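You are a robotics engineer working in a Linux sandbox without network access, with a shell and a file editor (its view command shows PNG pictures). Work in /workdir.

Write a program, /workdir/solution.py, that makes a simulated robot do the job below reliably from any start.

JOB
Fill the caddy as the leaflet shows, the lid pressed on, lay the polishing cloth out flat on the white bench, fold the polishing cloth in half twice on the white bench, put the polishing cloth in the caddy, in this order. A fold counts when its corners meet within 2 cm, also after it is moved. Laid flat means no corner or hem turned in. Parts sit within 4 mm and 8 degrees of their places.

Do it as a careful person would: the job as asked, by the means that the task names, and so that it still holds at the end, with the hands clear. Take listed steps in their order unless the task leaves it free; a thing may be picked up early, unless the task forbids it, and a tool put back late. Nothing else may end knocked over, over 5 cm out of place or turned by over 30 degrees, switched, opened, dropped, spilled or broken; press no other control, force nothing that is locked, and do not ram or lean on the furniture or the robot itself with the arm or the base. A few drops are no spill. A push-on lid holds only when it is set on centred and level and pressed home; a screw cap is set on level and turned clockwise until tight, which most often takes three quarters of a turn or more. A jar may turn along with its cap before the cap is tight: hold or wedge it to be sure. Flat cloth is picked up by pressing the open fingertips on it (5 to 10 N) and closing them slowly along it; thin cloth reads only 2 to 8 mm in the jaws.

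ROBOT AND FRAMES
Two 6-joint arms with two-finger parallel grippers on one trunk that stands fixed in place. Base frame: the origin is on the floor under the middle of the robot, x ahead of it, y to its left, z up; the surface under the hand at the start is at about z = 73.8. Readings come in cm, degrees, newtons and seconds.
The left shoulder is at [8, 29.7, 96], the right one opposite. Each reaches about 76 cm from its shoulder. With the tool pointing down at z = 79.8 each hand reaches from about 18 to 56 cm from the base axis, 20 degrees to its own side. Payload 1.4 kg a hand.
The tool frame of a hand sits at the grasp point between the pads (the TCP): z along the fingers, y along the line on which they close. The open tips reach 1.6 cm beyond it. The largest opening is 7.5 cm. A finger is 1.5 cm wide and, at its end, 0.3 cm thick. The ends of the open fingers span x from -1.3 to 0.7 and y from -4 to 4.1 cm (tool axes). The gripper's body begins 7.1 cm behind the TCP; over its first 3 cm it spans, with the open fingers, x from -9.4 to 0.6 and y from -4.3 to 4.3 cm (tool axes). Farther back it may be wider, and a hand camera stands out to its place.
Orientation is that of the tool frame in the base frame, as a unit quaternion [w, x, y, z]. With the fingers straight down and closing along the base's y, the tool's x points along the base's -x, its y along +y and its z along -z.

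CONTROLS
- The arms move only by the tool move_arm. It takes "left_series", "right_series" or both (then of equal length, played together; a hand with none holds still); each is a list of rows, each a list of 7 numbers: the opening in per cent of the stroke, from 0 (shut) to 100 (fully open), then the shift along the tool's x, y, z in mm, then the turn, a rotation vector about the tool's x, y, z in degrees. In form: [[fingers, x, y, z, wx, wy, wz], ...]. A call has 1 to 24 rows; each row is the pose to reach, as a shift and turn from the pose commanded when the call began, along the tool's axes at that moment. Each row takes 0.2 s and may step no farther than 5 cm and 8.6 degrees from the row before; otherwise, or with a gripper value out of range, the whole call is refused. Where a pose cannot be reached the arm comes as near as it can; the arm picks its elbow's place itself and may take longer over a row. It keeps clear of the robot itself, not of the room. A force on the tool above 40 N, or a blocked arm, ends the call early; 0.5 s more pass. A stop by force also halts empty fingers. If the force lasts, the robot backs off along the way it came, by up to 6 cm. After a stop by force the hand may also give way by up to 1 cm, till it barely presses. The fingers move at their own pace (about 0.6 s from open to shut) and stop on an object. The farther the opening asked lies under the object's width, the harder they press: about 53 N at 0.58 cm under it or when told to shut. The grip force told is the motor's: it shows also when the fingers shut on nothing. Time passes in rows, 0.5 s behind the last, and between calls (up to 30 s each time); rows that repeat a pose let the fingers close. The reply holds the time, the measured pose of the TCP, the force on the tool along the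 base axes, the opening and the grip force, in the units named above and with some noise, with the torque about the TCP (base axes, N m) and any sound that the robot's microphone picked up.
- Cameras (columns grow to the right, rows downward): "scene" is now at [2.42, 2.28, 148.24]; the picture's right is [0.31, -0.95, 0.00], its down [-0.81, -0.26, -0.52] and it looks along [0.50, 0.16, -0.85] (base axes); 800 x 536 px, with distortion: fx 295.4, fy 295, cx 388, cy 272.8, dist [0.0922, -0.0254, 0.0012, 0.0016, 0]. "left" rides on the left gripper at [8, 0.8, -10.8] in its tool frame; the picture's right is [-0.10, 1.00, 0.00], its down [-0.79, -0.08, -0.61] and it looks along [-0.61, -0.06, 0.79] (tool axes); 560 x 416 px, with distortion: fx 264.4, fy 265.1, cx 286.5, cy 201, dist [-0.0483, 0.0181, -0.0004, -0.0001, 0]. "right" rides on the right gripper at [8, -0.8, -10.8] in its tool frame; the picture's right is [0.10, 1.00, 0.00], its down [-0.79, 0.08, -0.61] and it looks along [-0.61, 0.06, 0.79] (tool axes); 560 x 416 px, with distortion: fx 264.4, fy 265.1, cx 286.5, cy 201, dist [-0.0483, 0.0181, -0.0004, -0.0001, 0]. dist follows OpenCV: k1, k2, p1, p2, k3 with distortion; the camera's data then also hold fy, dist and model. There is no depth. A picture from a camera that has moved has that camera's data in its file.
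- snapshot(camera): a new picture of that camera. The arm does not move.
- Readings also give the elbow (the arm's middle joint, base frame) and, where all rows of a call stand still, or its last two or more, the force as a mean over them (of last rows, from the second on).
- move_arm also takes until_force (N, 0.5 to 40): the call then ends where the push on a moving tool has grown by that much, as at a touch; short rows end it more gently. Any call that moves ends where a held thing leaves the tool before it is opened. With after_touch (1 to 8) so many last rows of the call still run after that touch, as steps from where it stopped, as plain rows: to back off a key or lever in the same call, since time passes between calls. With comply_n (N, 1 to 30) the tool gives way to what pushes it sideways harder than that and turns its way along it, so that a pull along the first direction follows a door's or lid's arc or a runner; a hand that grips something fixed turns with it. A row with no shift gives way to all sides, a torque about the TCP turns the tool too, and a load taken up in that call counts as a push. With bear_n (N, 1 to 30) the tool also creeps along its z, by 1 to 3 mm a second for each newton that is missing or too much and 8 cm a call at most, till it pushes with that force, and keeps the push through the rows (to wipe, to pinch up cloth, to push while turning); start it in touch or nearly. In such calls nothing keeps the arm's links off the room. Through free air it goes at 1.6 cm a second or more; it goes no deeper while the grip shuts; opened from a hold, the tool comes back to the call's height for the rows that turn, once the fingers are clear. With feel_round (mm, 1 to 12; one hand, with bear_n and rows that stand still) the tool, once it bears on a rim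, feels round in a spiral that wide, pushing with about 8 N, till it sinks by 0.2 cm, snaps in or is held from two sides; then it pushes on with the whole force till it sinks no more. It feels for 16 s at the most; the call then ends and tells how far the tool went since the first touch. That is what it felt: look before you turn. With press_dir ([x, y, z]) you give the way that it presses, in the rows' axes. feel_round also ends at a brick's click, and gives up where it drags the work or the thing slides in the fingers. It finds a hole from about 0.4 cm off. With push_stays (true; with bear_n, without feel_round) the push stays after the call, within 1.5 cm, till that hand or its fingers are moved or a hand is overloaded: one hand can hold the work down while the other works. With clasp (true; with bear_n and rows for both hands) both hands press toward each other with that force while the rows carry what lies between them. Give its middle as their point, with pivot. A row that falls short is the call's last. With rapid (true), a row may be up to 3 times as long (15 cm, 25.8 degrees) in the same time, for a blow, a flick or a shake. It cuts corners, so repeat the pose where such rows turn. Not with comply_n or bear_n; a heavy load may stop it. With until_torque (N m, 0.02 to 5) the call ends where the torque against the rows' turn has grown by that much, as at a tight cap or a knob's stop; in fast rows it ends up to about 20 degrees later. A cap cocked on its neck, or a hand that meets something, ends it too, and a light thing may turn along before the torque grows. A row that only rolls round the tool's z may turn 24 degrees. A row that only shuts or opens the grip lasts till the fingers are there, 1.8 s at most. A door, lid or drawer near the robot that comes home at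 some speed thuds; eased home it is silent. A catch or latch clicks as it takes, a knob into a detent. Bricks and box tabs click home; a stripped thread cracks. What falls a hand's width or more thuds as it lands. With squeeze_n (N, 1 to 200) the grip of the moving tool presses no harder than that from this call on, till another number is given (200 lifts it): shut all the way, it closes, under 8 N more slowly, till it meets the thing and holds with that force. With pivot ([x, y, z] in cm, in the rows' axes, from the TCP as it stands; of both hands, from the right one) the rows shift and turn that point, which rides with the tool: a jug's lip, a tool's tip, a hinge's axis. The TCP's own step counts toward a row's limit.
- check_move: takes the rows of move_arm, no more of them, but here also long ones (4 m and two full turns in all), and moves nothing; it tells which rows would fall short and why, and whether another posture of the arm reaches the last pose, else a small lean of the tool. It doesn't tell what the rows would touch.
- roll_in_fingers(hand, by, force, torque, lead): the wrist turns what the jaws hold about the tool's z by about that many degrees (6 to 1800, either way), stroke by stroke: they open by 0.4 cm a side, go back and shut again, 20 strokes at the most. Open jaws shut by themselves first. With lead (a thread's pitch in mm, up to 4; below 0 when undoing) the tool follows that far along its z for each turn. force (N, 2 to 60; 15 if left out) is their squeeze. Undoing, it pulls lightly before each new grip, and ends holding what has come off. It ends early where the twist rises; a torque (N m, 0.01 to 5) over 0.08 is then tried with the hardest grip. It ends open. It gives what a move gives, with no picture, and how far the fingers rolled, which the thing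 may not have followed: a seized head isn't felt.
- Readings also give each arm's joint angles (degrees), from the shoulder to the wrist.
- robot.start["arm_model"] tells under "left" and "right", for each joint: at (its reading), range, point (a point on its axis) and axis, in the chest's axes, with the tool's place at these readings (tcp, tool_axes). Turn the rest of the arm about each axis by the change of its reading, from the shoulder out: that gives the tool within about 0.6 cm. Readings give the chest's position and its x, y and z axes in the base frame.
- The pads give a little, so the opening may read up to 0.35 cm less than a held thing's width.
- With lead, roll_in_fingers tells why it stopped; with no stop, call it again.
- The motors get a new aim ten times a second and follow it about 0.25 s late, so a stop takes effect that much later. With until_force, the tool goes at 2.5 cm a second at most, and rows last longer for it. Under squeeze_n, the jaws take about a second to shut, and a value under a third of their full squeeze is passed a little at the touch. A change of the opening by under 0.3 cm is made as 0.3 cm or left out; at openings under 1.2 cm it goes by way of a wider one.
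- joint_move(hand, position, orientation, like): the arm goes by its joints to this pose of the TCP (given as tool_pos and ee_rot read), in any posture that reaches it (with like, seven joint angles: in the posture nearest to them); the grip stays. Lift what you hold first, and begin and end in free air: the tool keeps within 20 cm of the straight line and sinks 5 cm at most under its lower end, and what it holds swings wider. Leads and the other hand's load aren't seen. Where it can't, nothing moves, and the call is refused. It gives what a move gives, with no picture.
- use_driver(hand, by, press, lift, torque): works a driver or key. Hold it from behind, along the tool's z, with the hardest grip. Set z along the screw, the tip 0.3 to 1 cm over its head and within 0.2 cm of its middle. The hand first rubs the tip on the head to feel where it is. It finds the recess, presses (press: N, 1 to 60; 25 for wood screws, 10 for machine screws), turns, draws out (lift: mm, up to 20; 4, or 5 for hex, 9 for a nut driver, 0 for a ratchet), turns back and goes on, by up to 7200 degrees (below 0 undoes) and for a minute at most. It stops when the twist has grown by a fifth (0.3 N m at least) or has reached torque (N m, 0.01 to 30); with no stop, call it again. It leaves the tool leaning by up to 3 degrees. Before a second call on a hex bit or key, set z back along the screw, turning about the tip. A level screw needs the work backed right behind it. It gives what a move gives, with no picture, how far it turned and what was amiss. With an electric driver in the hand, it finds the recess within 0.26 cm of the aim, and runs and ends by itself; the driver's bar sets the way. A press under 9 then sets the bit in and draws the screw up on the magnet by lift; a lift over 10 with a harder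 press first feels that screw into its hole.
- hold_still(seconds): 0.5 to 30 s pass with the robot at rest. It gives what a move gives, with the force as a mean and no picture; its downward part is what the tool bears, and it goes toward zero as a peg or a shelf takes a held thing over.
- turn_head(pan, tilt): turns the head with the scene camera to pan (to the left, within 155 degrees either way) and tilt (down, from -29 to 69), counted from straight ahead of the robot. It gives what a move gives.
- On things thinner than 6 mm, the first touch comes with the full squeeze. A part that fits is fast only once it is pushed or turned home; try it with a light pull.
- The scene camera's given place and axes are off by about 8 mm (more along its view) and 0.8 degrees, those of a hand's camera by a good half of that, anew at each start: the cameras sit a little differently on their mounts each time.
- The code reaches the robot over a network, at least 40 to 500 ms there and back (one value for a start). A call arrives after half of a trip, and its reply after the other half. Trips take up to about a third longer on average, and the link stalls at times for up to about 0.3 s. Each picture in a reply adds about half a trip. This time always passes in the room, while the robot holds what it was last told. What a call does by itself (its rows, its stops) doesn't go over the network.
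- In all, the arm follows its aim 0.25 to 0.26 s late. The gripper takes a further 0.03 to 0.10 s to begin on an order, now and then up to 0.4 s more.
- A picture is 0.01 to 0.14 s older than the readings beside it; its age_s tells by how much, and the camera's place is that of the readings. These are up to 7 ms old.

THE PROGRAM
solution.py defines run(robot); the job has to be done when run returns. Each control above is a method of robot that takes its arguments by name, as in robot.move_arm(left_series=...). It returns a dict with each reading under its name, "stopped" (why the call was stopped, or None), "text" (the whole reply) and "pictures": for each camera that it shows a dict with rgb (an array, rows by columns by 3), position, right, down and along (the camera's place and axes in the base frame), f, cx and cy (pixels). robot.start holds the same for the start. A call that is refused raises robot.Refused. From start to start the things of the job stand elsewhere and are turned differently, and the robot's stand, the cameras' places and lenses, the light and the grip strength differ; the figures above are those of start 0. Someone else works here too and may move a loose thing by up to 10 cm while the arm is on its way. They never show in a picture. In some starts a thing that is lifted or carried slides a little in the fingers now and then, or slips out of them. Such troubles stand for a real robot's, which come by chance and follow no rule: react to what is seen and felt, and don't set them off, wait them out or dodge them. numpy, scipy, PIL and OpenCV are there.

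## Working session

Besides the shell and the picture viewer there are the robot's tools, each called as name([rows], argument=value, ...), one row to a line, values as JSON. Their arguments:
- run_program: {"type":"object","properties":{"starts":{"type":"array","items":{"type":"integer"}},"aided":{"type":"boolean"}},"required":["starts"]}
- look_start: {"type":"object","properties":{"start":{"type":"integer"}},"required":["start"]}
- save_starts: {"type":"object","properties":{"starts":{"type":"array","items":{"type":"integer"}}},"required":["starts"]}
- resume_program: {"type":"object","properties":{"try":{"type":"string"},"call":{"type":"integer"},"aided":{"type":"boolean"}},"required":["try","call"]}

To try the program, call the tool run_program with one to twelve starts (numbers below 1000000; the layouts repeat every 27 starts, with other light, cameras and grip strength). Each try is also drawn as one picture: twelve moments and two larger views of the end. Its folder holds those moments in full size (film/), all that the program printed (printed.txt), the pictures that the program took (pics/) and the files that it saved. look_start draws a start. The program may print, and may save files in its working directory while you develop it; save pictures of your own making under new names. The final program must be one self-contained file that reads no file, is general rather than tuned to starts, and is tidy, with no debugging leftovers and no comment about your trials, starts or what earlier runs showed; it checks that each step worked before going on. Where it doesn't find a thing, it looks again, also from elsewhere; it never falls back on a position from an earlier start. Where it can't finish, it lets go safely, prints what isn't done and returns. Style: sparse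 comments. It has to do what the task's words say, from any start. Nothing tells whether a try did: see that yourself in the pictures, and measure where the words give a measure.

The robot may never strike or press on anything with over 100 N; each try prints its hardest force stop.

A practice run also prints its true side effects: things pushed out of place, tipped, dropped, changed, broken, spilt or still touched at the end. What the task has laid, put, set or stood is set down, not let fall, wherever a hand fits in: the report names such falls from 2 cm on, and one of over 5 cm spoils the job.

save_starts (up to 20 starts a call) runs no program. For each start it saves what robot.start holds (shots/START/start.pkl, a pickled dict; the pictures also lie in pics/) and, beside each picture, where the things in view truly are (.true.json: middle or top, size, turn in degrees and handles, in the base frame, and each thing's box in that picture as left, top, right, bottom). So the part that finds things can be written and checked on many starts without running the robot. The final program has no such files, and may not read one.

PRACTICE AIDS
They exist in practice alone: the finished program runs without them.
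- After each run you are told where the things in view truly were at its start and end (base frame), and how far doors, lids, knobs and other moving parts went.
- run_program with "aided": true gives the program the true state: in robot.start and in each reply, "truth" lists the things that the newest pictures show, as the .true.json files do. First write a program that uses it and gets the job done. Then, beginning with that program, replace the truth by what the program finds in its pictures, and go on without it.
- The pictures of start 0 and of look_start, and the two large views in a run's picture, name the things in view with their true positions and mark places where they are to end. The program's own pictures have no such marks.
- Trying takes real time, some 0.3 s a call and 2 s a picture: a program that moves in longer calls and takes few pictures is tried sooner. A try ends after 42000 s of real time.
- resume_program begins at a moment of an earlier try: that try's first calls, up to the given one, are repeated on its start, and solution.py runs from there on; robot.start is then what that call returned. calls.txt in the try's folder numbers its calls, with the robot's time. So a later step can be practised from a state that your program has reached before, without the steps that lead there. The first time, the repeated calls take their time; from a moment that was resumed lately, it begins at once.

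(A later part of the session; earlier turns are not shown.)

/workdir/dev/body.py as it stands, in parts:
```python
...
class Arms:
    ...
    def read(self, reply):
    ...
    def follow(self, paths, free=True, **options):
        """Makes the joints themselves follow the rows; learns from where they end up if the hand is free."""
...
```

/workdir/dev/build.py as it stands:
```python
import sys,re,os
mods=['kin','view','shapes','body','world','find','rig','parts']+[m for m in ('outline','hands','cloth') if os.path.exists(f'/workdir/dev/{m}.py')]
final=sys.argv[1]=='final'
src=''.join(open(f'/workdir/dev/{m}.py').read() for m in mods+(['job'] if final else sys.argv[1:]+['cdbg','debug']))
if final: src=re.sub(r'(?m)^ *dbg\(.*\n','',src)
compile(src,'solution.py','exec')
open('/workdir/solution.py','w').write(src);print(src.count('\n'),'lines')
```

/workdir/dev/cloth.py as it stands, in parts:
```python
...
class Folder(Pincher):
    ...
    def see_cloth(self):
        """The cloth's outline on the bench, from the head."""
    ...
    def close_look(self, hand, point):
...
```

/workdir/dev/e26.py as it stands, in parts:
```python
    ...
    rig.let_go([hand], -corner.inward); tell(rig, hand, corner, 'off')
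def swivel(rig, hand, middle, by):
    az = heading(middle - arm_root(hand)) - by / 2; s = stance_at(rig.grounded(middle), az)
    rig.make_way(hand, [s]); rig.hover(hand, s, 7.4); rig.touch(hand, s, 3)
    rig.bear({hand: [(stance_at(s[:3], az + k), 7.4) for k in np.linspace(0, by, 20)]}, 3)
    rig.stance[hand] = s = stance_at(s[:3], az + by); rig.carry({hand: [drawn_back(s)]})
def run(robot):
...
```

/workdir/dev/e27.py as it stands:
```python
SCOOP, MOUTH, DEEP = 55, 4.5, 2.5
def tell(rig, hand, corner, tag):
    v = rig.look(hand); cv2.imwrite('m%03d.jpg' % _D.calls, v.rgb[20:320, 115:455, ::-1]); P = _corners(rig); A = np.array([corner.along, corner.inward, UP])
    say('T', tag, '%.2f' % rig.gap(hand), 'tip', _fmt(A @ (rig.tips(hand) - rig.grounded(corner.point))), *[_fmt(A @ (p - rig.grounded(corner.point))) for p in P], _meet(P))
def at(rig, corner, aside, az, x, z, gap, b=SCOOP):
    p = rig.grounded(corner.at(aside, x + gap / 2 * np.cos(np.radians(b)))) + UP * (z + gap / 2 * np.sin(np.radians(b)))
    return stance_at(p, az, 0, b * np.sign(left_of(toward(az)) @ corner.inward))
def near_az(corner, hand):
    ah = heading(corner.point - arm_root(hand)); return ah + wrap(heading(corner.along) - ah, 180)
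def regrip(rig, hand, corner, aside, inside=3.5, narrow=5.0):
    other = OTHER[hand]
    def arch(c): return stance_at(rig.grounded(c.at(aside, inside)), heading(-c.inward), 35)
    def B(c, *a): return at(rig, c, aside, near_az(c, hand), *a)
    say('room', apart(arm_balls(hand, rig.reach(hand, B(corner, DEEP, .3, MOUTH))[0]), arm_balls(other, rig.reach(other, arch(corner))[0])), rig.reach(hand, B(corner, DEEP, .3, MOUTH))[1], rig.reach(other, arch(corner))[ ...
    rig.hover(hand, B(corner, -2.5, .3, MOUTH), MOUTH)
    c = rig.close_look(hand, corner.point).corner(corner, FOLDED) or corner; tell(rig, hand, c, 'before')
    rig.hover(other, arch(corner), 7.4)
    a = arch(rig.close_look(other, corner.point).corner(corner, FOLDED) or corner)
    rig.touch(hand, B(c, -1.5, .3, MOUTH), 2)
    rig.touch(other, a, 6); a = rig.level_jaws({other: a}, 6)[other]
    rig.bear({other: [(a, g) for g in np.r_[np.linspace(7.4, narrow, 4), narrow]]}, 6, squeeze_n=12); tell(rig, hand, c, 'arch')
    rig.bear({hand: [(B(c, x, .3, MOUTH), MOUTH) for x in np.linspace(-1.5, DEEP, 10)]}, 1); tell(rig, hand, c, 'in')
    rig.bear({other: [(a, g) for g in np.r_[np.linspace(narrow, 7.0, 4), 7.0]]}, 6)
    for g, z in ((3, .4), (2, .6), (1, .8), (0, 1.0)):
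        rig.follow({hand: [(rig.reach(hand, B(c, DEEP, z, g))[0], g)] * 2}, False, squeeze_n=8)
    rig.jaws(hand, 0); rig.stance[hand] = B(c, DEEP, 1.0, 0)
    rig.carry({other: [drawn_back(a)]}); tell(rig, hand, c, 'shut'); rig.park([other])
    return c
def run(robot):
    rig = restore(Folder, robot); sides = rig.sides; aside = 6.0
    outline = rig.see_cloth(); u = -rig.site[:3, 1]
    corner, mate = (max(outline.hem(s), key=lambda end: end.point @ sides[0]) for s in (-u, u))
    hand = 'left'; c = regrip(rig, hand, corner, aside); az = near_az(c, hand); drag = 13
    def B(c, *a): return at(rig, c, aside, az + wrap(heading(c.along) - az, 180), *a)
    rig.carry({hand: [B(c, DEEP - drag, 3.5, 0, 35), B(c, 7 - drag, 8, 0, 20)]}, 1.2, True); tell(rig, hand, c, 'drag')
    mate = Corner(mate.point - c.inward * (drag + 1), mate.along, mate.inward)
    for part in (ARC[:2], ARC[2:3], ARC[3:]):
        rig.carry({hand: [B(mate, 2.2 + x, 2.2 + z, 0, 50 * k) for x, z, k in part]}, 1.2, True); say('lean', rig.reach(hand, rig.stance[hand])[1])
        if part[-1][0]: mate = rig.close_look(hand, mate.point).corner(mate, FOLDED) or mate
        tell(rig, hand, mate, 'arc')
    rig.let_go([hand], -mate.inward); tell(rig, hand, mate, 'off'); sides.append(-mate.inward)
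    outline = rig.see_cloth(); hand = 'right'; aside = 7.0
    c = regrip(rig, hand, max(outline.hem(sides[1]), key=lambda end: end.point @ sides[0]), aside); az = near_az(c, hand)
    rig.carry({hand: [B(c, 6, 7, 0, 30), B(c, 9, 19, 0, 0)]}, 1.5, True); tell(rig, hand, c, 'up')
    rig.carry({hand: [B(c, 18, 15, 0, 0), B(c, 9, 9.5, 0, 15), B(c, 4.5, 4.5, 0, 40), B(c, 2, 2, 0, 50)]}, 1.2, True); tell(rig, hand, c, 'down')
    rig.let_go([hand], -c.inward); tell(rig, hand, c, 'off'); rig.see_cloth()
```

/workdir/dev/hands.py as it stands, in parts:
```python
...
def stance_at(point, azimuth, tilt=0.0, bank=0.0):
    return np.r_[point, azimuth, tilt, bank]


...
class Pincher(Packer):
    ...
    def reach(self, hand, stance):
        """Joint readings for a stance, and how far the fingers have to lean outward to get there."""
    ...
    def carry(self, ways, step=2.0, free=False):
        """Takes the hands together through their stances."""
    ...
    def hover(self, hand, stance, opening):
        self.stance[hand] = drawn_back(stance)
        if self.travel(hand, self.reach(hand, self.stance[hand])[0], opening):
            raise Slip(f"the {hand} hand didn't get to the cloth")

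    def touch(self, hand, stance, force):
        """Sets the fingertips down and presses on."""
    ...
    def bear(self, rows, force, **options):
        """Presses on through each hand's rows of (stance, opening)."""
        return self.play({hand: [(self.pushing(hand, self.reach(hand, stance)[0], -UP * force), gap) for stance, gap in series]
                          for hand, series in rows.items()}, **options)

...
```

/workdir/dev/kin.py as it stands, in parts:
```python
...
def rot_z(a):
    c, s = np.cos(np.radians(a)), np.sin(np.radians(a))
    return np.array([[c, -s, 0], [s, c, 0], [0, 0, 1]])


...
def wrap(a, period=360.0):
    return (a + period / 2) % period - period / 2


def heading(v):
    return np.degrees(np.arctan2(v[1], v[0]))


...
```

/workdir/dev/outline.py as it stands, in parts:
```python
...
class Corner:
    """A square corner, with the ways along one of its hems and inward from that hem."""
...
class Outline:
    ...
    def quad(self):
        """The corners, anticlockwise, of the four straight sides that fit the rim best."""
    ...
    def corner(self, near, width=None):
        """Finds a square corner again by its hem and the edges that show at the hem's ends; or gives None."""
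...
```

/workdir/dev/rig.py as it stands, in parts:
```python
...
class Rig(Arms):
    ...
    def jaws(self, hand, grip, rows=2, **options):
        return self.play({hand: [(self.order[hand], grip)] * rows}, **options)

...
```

```bash
cd /workdir/dev && ./ll 200 5 0.9
```

```text
3 701s CLOTH 2 area 0.26 flaw 0.60 [ 0.8  0.3  0.2 -0.1] 0.90 0.10 open 0.26 [0.9 1.9 0.1 0.6] MEET [1.3 1.4] all 1.9 xy 1.7
13 725s CLOTH 2 area 0.26 flaw 0.69 [0.1 0.2 0.  0.1] 1.00 0.10 open 0.27 [0.9 1.8 0.1 0.6] MEET [1.3 1.5] all 1.8 xy 1.7
13 725s opt right 0.57 -6.93
25 744s T shut 0.40 tip [6.1 3.0 1.4] [-0.5 -0.5 0.1] [0.2 0.1 1.0] [-0.3 -0.2 -0.7] [0.6 0.7 -0.3] MEET [1.3 1.4] all 1.8 xy 1.6
27 746s T up 0.40 tip [6.0 -0.0 5.2] [-0.5 -0.5 0.1] [0.1 0.1 0.7] [-0.3 -0.3 -0.5] [0.6 0.8 -0.2] MEET [1.  1.5] all 1.7 xy 1.7
29 749s T rim 0.40 tip [1.2 34.4 5.0] [-0.5 -0.6 0.1] [0.1 0.1 0.6] [-0.3 -0.2 -0.5] [0.7 0.7 -0.2] MEET [1.  1.4] all 1.8 xy 1.8
29 749s [-5.8 43.9 0.6]
31 752s T rim 0.40 tip [1.8 22.8 5.2] [-0.5 -0.6 0.0] [0.1 0.1 0.5] [-0.2 -0.3 -0.4] [0.6 0.8 -0.2] MEET [1.1 1.4] all 1.8 xy 1.8
31 752s [-5.2 32.7 0.5]
33 754s T rim 0.40 tip [3.6 14.4 5.1] [-0.6 -0.5 0.1] [0.2 0.1 0.5] [-0.3 -0.2 -0.4] [0.7 0.6 -0.1] MEET [1.  1.4] all 1.7 xy 1.7
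33 754s [-1.3 26.2 0.5]
35 756s T rim 0.40 tip [4.2 8.1 4.7] [-0.6 -0.1 0.6] [-0.2 0.0 1.3] [-0.0 -0.4 -1.2] [0.8 0.5 -0.6] MEET [0.8 1.4] all 2.5 xy 1.5
35 756s [-1.2 20.0 2.5]
37 758s T rim 0.40 tip [5.8 3.6 4.6] [-0.7 -0.2 0.1] [-0.1 -0.1 0.6] [-0.1 -0.2 -0.6] [0.8 0.5 -0.1] MEET [0.8 1.2] all 1.7 xy 1.7
37 758s [1.9 16.0 1.4]
39 760s T rim 0.40 tip [5.9 1.8 3.1] [-0.6 -0.3 0.2] [-0.1 -0.1 0.6] [-0.1 -0.1 -0.6] [0.8 0.5 -0.2] MEET [0.7 1.1] all 1.6 xy 1.6
39 760s [1.3 14.7 1.3]
42 764s T off 4.00 tip [6.1 -0.1 9.6] [-0.6 -0.2 0.1] [-0.1 -0.2 0.6] [-0.0 -0.1 -0.6] [0.8 0.5 -0.1] MEET [0.7 1.1] all 1.6 xy 1.6
43 764s END MEET [0.7 1.1] all 1.6 xy 1.6
```

View /workdir/v/a.png

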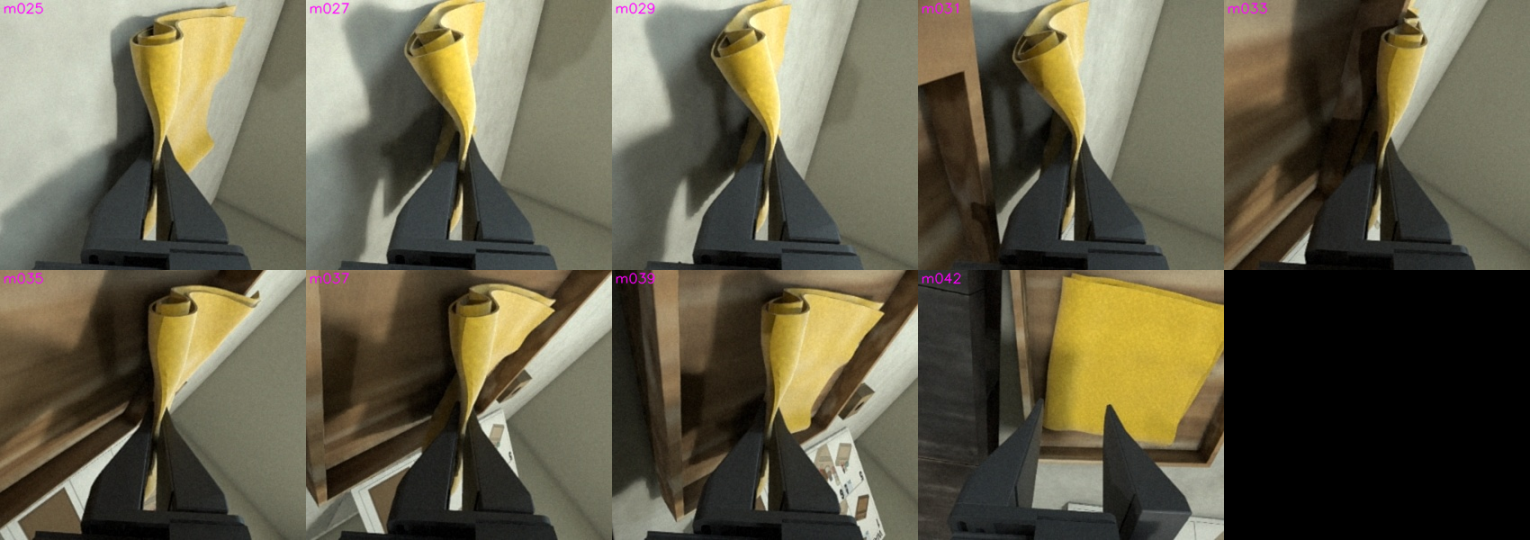

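```bash
cd /workdir/dev && python - <<'EOF'
s=open('e27.py').read(); t=open('e26.py').read()
a=s.index("def regrip");b=s.index("def run(robot)")
s=s[:a]+t[t.index("def swivel"):t.index("def run(robot)")]+'''def regrip(rig, hand, corner, aside):
    az = near_az(corner, hand); turn = wrap(heading(-corner.along) - heading(corner.inward))
    def B(c, a, i, k, z=.3, gap=MOUTH):
        R = rot_z(turn * k); return at(rig, Corner(c.at(FOLDED - a, i), R @ c.along, R @ c.inward), 0, az + turn * k, 0, z, gap)
    rig.hover(hand, B(corner, -2, 2, .8), MOUTH)
    c = rig.close_look(hand, corner.point).corner(corner, FOLDED) or corner; tell(rig, hand, c, 'before')
    rig.touch(hand, B(c, -1.5, 1.7, .8), 2)
    rig.bear({hand: [(B(c, a, 2.2 + a / 3, .8), MOUTH) for a in np.linspace(-1.5, 3, 10)]}, 1.5); tell(rig, hand, c, 'in')
    rig.stance[hand] = B(c, 2, 2.8, .8)
    for a, k in ((3.5, .5), (6, .25), (FOLDED - aside, 0)):
        rig.carry({hand: [B(c, a, 2.8, k, .6)]}, 0.6); tell(rig, hand, c, 'slide')
    for g, z in ((3, .6), (2, .7), (1, .8), (0, 1.0)):
        rig.follow({hand: [(rig.reach(hand, B(c, a, 2.8, 0, z, g))[0], g)] * 2}, False, squeeze_n=8)
    rig.jaws(hand, 0); rig.stance[hand] = B(c, a, 2.8, 0, 1.0, 0); tell(rig, hand, c, 'shut')
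    return c
'''+s[b:s.index("    outline = rig.see_cloth(); hand = 'right'")]+"    rig.see_cloth()\n"
s=s.replace("    outline = rig.see_cloth(); u =","    swivel(rig, 'left', rig.see_cloth().quad().mean(0), 180); sides[0] = -sides[0]\n    outline = rig.see_cloth(); u =")
s=s.replace("stance_at(s[:3], az + k)","stance_at(s[:3] + [6 * k / by, 0, 0], az + k)").replace("stance_at(s[:3], az + by)","stance_at(s[:3] + [6, 0, 0], az + by)").replace("np.linspace(0, by, 20)","np.linspace(0, by, 30)")
open('e30.py','w').write(s)
EOF
python build.py state e30
```

```text
2870 lines
```

resume_program(try="080_start62", call=283, aided=true)

```text
start 62: the program ran to its end; ended at 600 s after 48 calls; force stops 0; side effects: none; picture: runs/095_start62/film.png
truly, at the start (base frame, cm): caddy middle [43.3, -35.8, 74.8], turned 95.0 degrees; beeswax tin middle [40.4, -9.2, 75.5], turned -154.0 degrees; round wax brush middle [62.6, -11.0, 78.8], turned -18.0 degrees; small oil flask middle [43.5, -20.6, 77.4], turned 171.0 degrees; cork block middle [62.1, 7.3, 75.7], turned 7.0 degrees; tin lid middle [54.2, 1.4, 73.8], turned 74.0 degrees; polishing cloth middle [45.7, 29.8, 75.3], its own corners [[49.3, 26.7, 73.4], [53.8, 34.4, 76.4], [46.0, 34.9, 74.5], [32.7, 26.7, 73.4]], 24% lying open; white bench top [60.1, -1.3, 73.3], turned -88.0 degrees; caddy top [47.2, -35.4, 73.9], turned 95.0 degrees; brush stand middle [53.6, -14.5, 74.5], turned -88.0 degrees
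truly, at the end (base frame, cm): caddy middle [43.3, -35.8, 74.8], turned 95.0 degrees; beeswax tin middle [33.1, -43.9, 76.1], turned 151.0 degrees; round wax brush middle [32.6, -38.7, 79.4], turned -82.0 degrees; small oil flask middle [32.3, -34.3, 78.0], turned -144.0 degrees; cork block middle [31.7, -28.9, 76.3], turned -84.0 degrees; tin lid middle [33.1, -43.9, 78.0], turned 10.0 degrees; polishing cloth middle [48.3, 28.0, 74.4], its own corners [[40.5, 36.3, 73.6], [39.6, 34.3, 73.6], [51.6, 20.7, 73.9], [50.5, 20.7, 73.4]], 25% lying open; white bench top [60.1, -1.3, 73.3], turned -88.0 degrees; caddy top [47.2, -35.4, 73.9], turned 95.0 degrees
F51 F46 G25 real 136s
```

```bash
cd /workdir/dev && ./ll 200 6 0.85
```

```text
3 526s CLOTH 1 area 0.51 flaw 0.55 [ 0.4  0.2 -0.4  0.5] 0.80 0.40 open 0.51 [0.2 0.5 0.5 0.1] MEET [1.5 1.3] all 30.1 xy 30.1
13 553s CLOTH 1 area 0.46 flaw 12.46 open 0.47  MEET [1.8 1.3] all 30.4 xy 30.4
16 559s T before 4.68 tip [11.5 2.5 7.1] [23.8 12.7 0.3] [22.0 13.2 0.6] [-6.6 12.0 0.4] [-5.6 12.7 0.1] MEET [1.8 1.3] all 30.4 xy 30.4
21 567s T in 4.66 tip [10.9 3.6 2.1] [22.6 11.2 0.2] [21.0 11.9 0.7] [-6.9 11.8 0.4] [-5.8 12.6 0.1] MEET [1.9 1.4] all 29.5 xy 29.5
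23 569s T slide 4.68 tip [10.4 3.8 2.5] [22.8 11.0 0.2] [21.1 11.9 0.7] [-6.9 11.8 0.4] [-5.8 12.6 0.1] MEET [2.  1.4] all 29.7 xy 29.7
25 570s T slide 4.68 tip [8.3 4.1 2.5] [22.3 9.7 0.2] [20.6 10.8 0.7] [-7.0 12.0 0.4] [-6.0 12.7 0.1] MEET [2.  1.3] all 29.4 xy 29.4
27 572s T slide 4.68 tip [6.0 4.2 2.5] [20.6 7.0 0.2] [19.2 8.4 0.7] [-7.4 12.8 0.5] [-6.3 13.6 0.1] MEET [2.  1.3] all 28.6 xy 28.6
33 578s T shut 0.36 tip [6.2 2.7 0.9] [20.6 7.3 0.3] [19.1 8.6 0.7] [-7.4 13.2 0.5] [-6.3 13.7 0.1] MEET [2.  1.3] all 28.6 xy 28.6
35 582s T drag 0.32 tip [5.9 -5.9 8.0] [17.1 -7.0 0.1] [16.3 -5.3 0.7] [-1.1 7.8 0.6] [0.0 7.7 0.1] MEET [2.  1.2] all 23.5 xy 23.5
36 587s lean 0
38 587s T arc 0.32 tip [6.3 8.0 9.9] [10.3 17.6 0.1] [11.8 16.1 0.2] [3.4 -0.6 0.6] [4.5 -0.3 0.1] MEET [2.1 1.2] all 19.5 xy 19.5
39 589s lean 1
41 589s T arc 0.30 tip [7.2 7.2 7.4] [13.2 16.8 0.2] [14.4 15.0 0.3] [3.3 -0.6 0.6] [4.4 -0.4 0.1] MEET [2.1 1.2] all 19.9 xy 19.9
42 592s lean 16
43 592s T arc 0.30 tip [6.1 2.3 2.3] [11.5 16.3 0.2] [12.9 14.5 0.2] [3.4 -0.7 0.6] [4.5 -0.5 0.1] MEET [2.3 1.2] all 18.9 xy 18.9
46 596s T off 4.00 tip [5.9 0.4 8.7] [12.0 16.4 0.3] [13.2 14.5 0.3] [3.4 -0.7 0.6] [4.5 -0.5 0.1] MEET [2.2 1.2] all 19.1 xy 19.1
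48 600s CLOTH 2 area 0.25 flaw 3.19 open 0.25  MEET [2.2 1.2] all 19.1 xy 19.1
```

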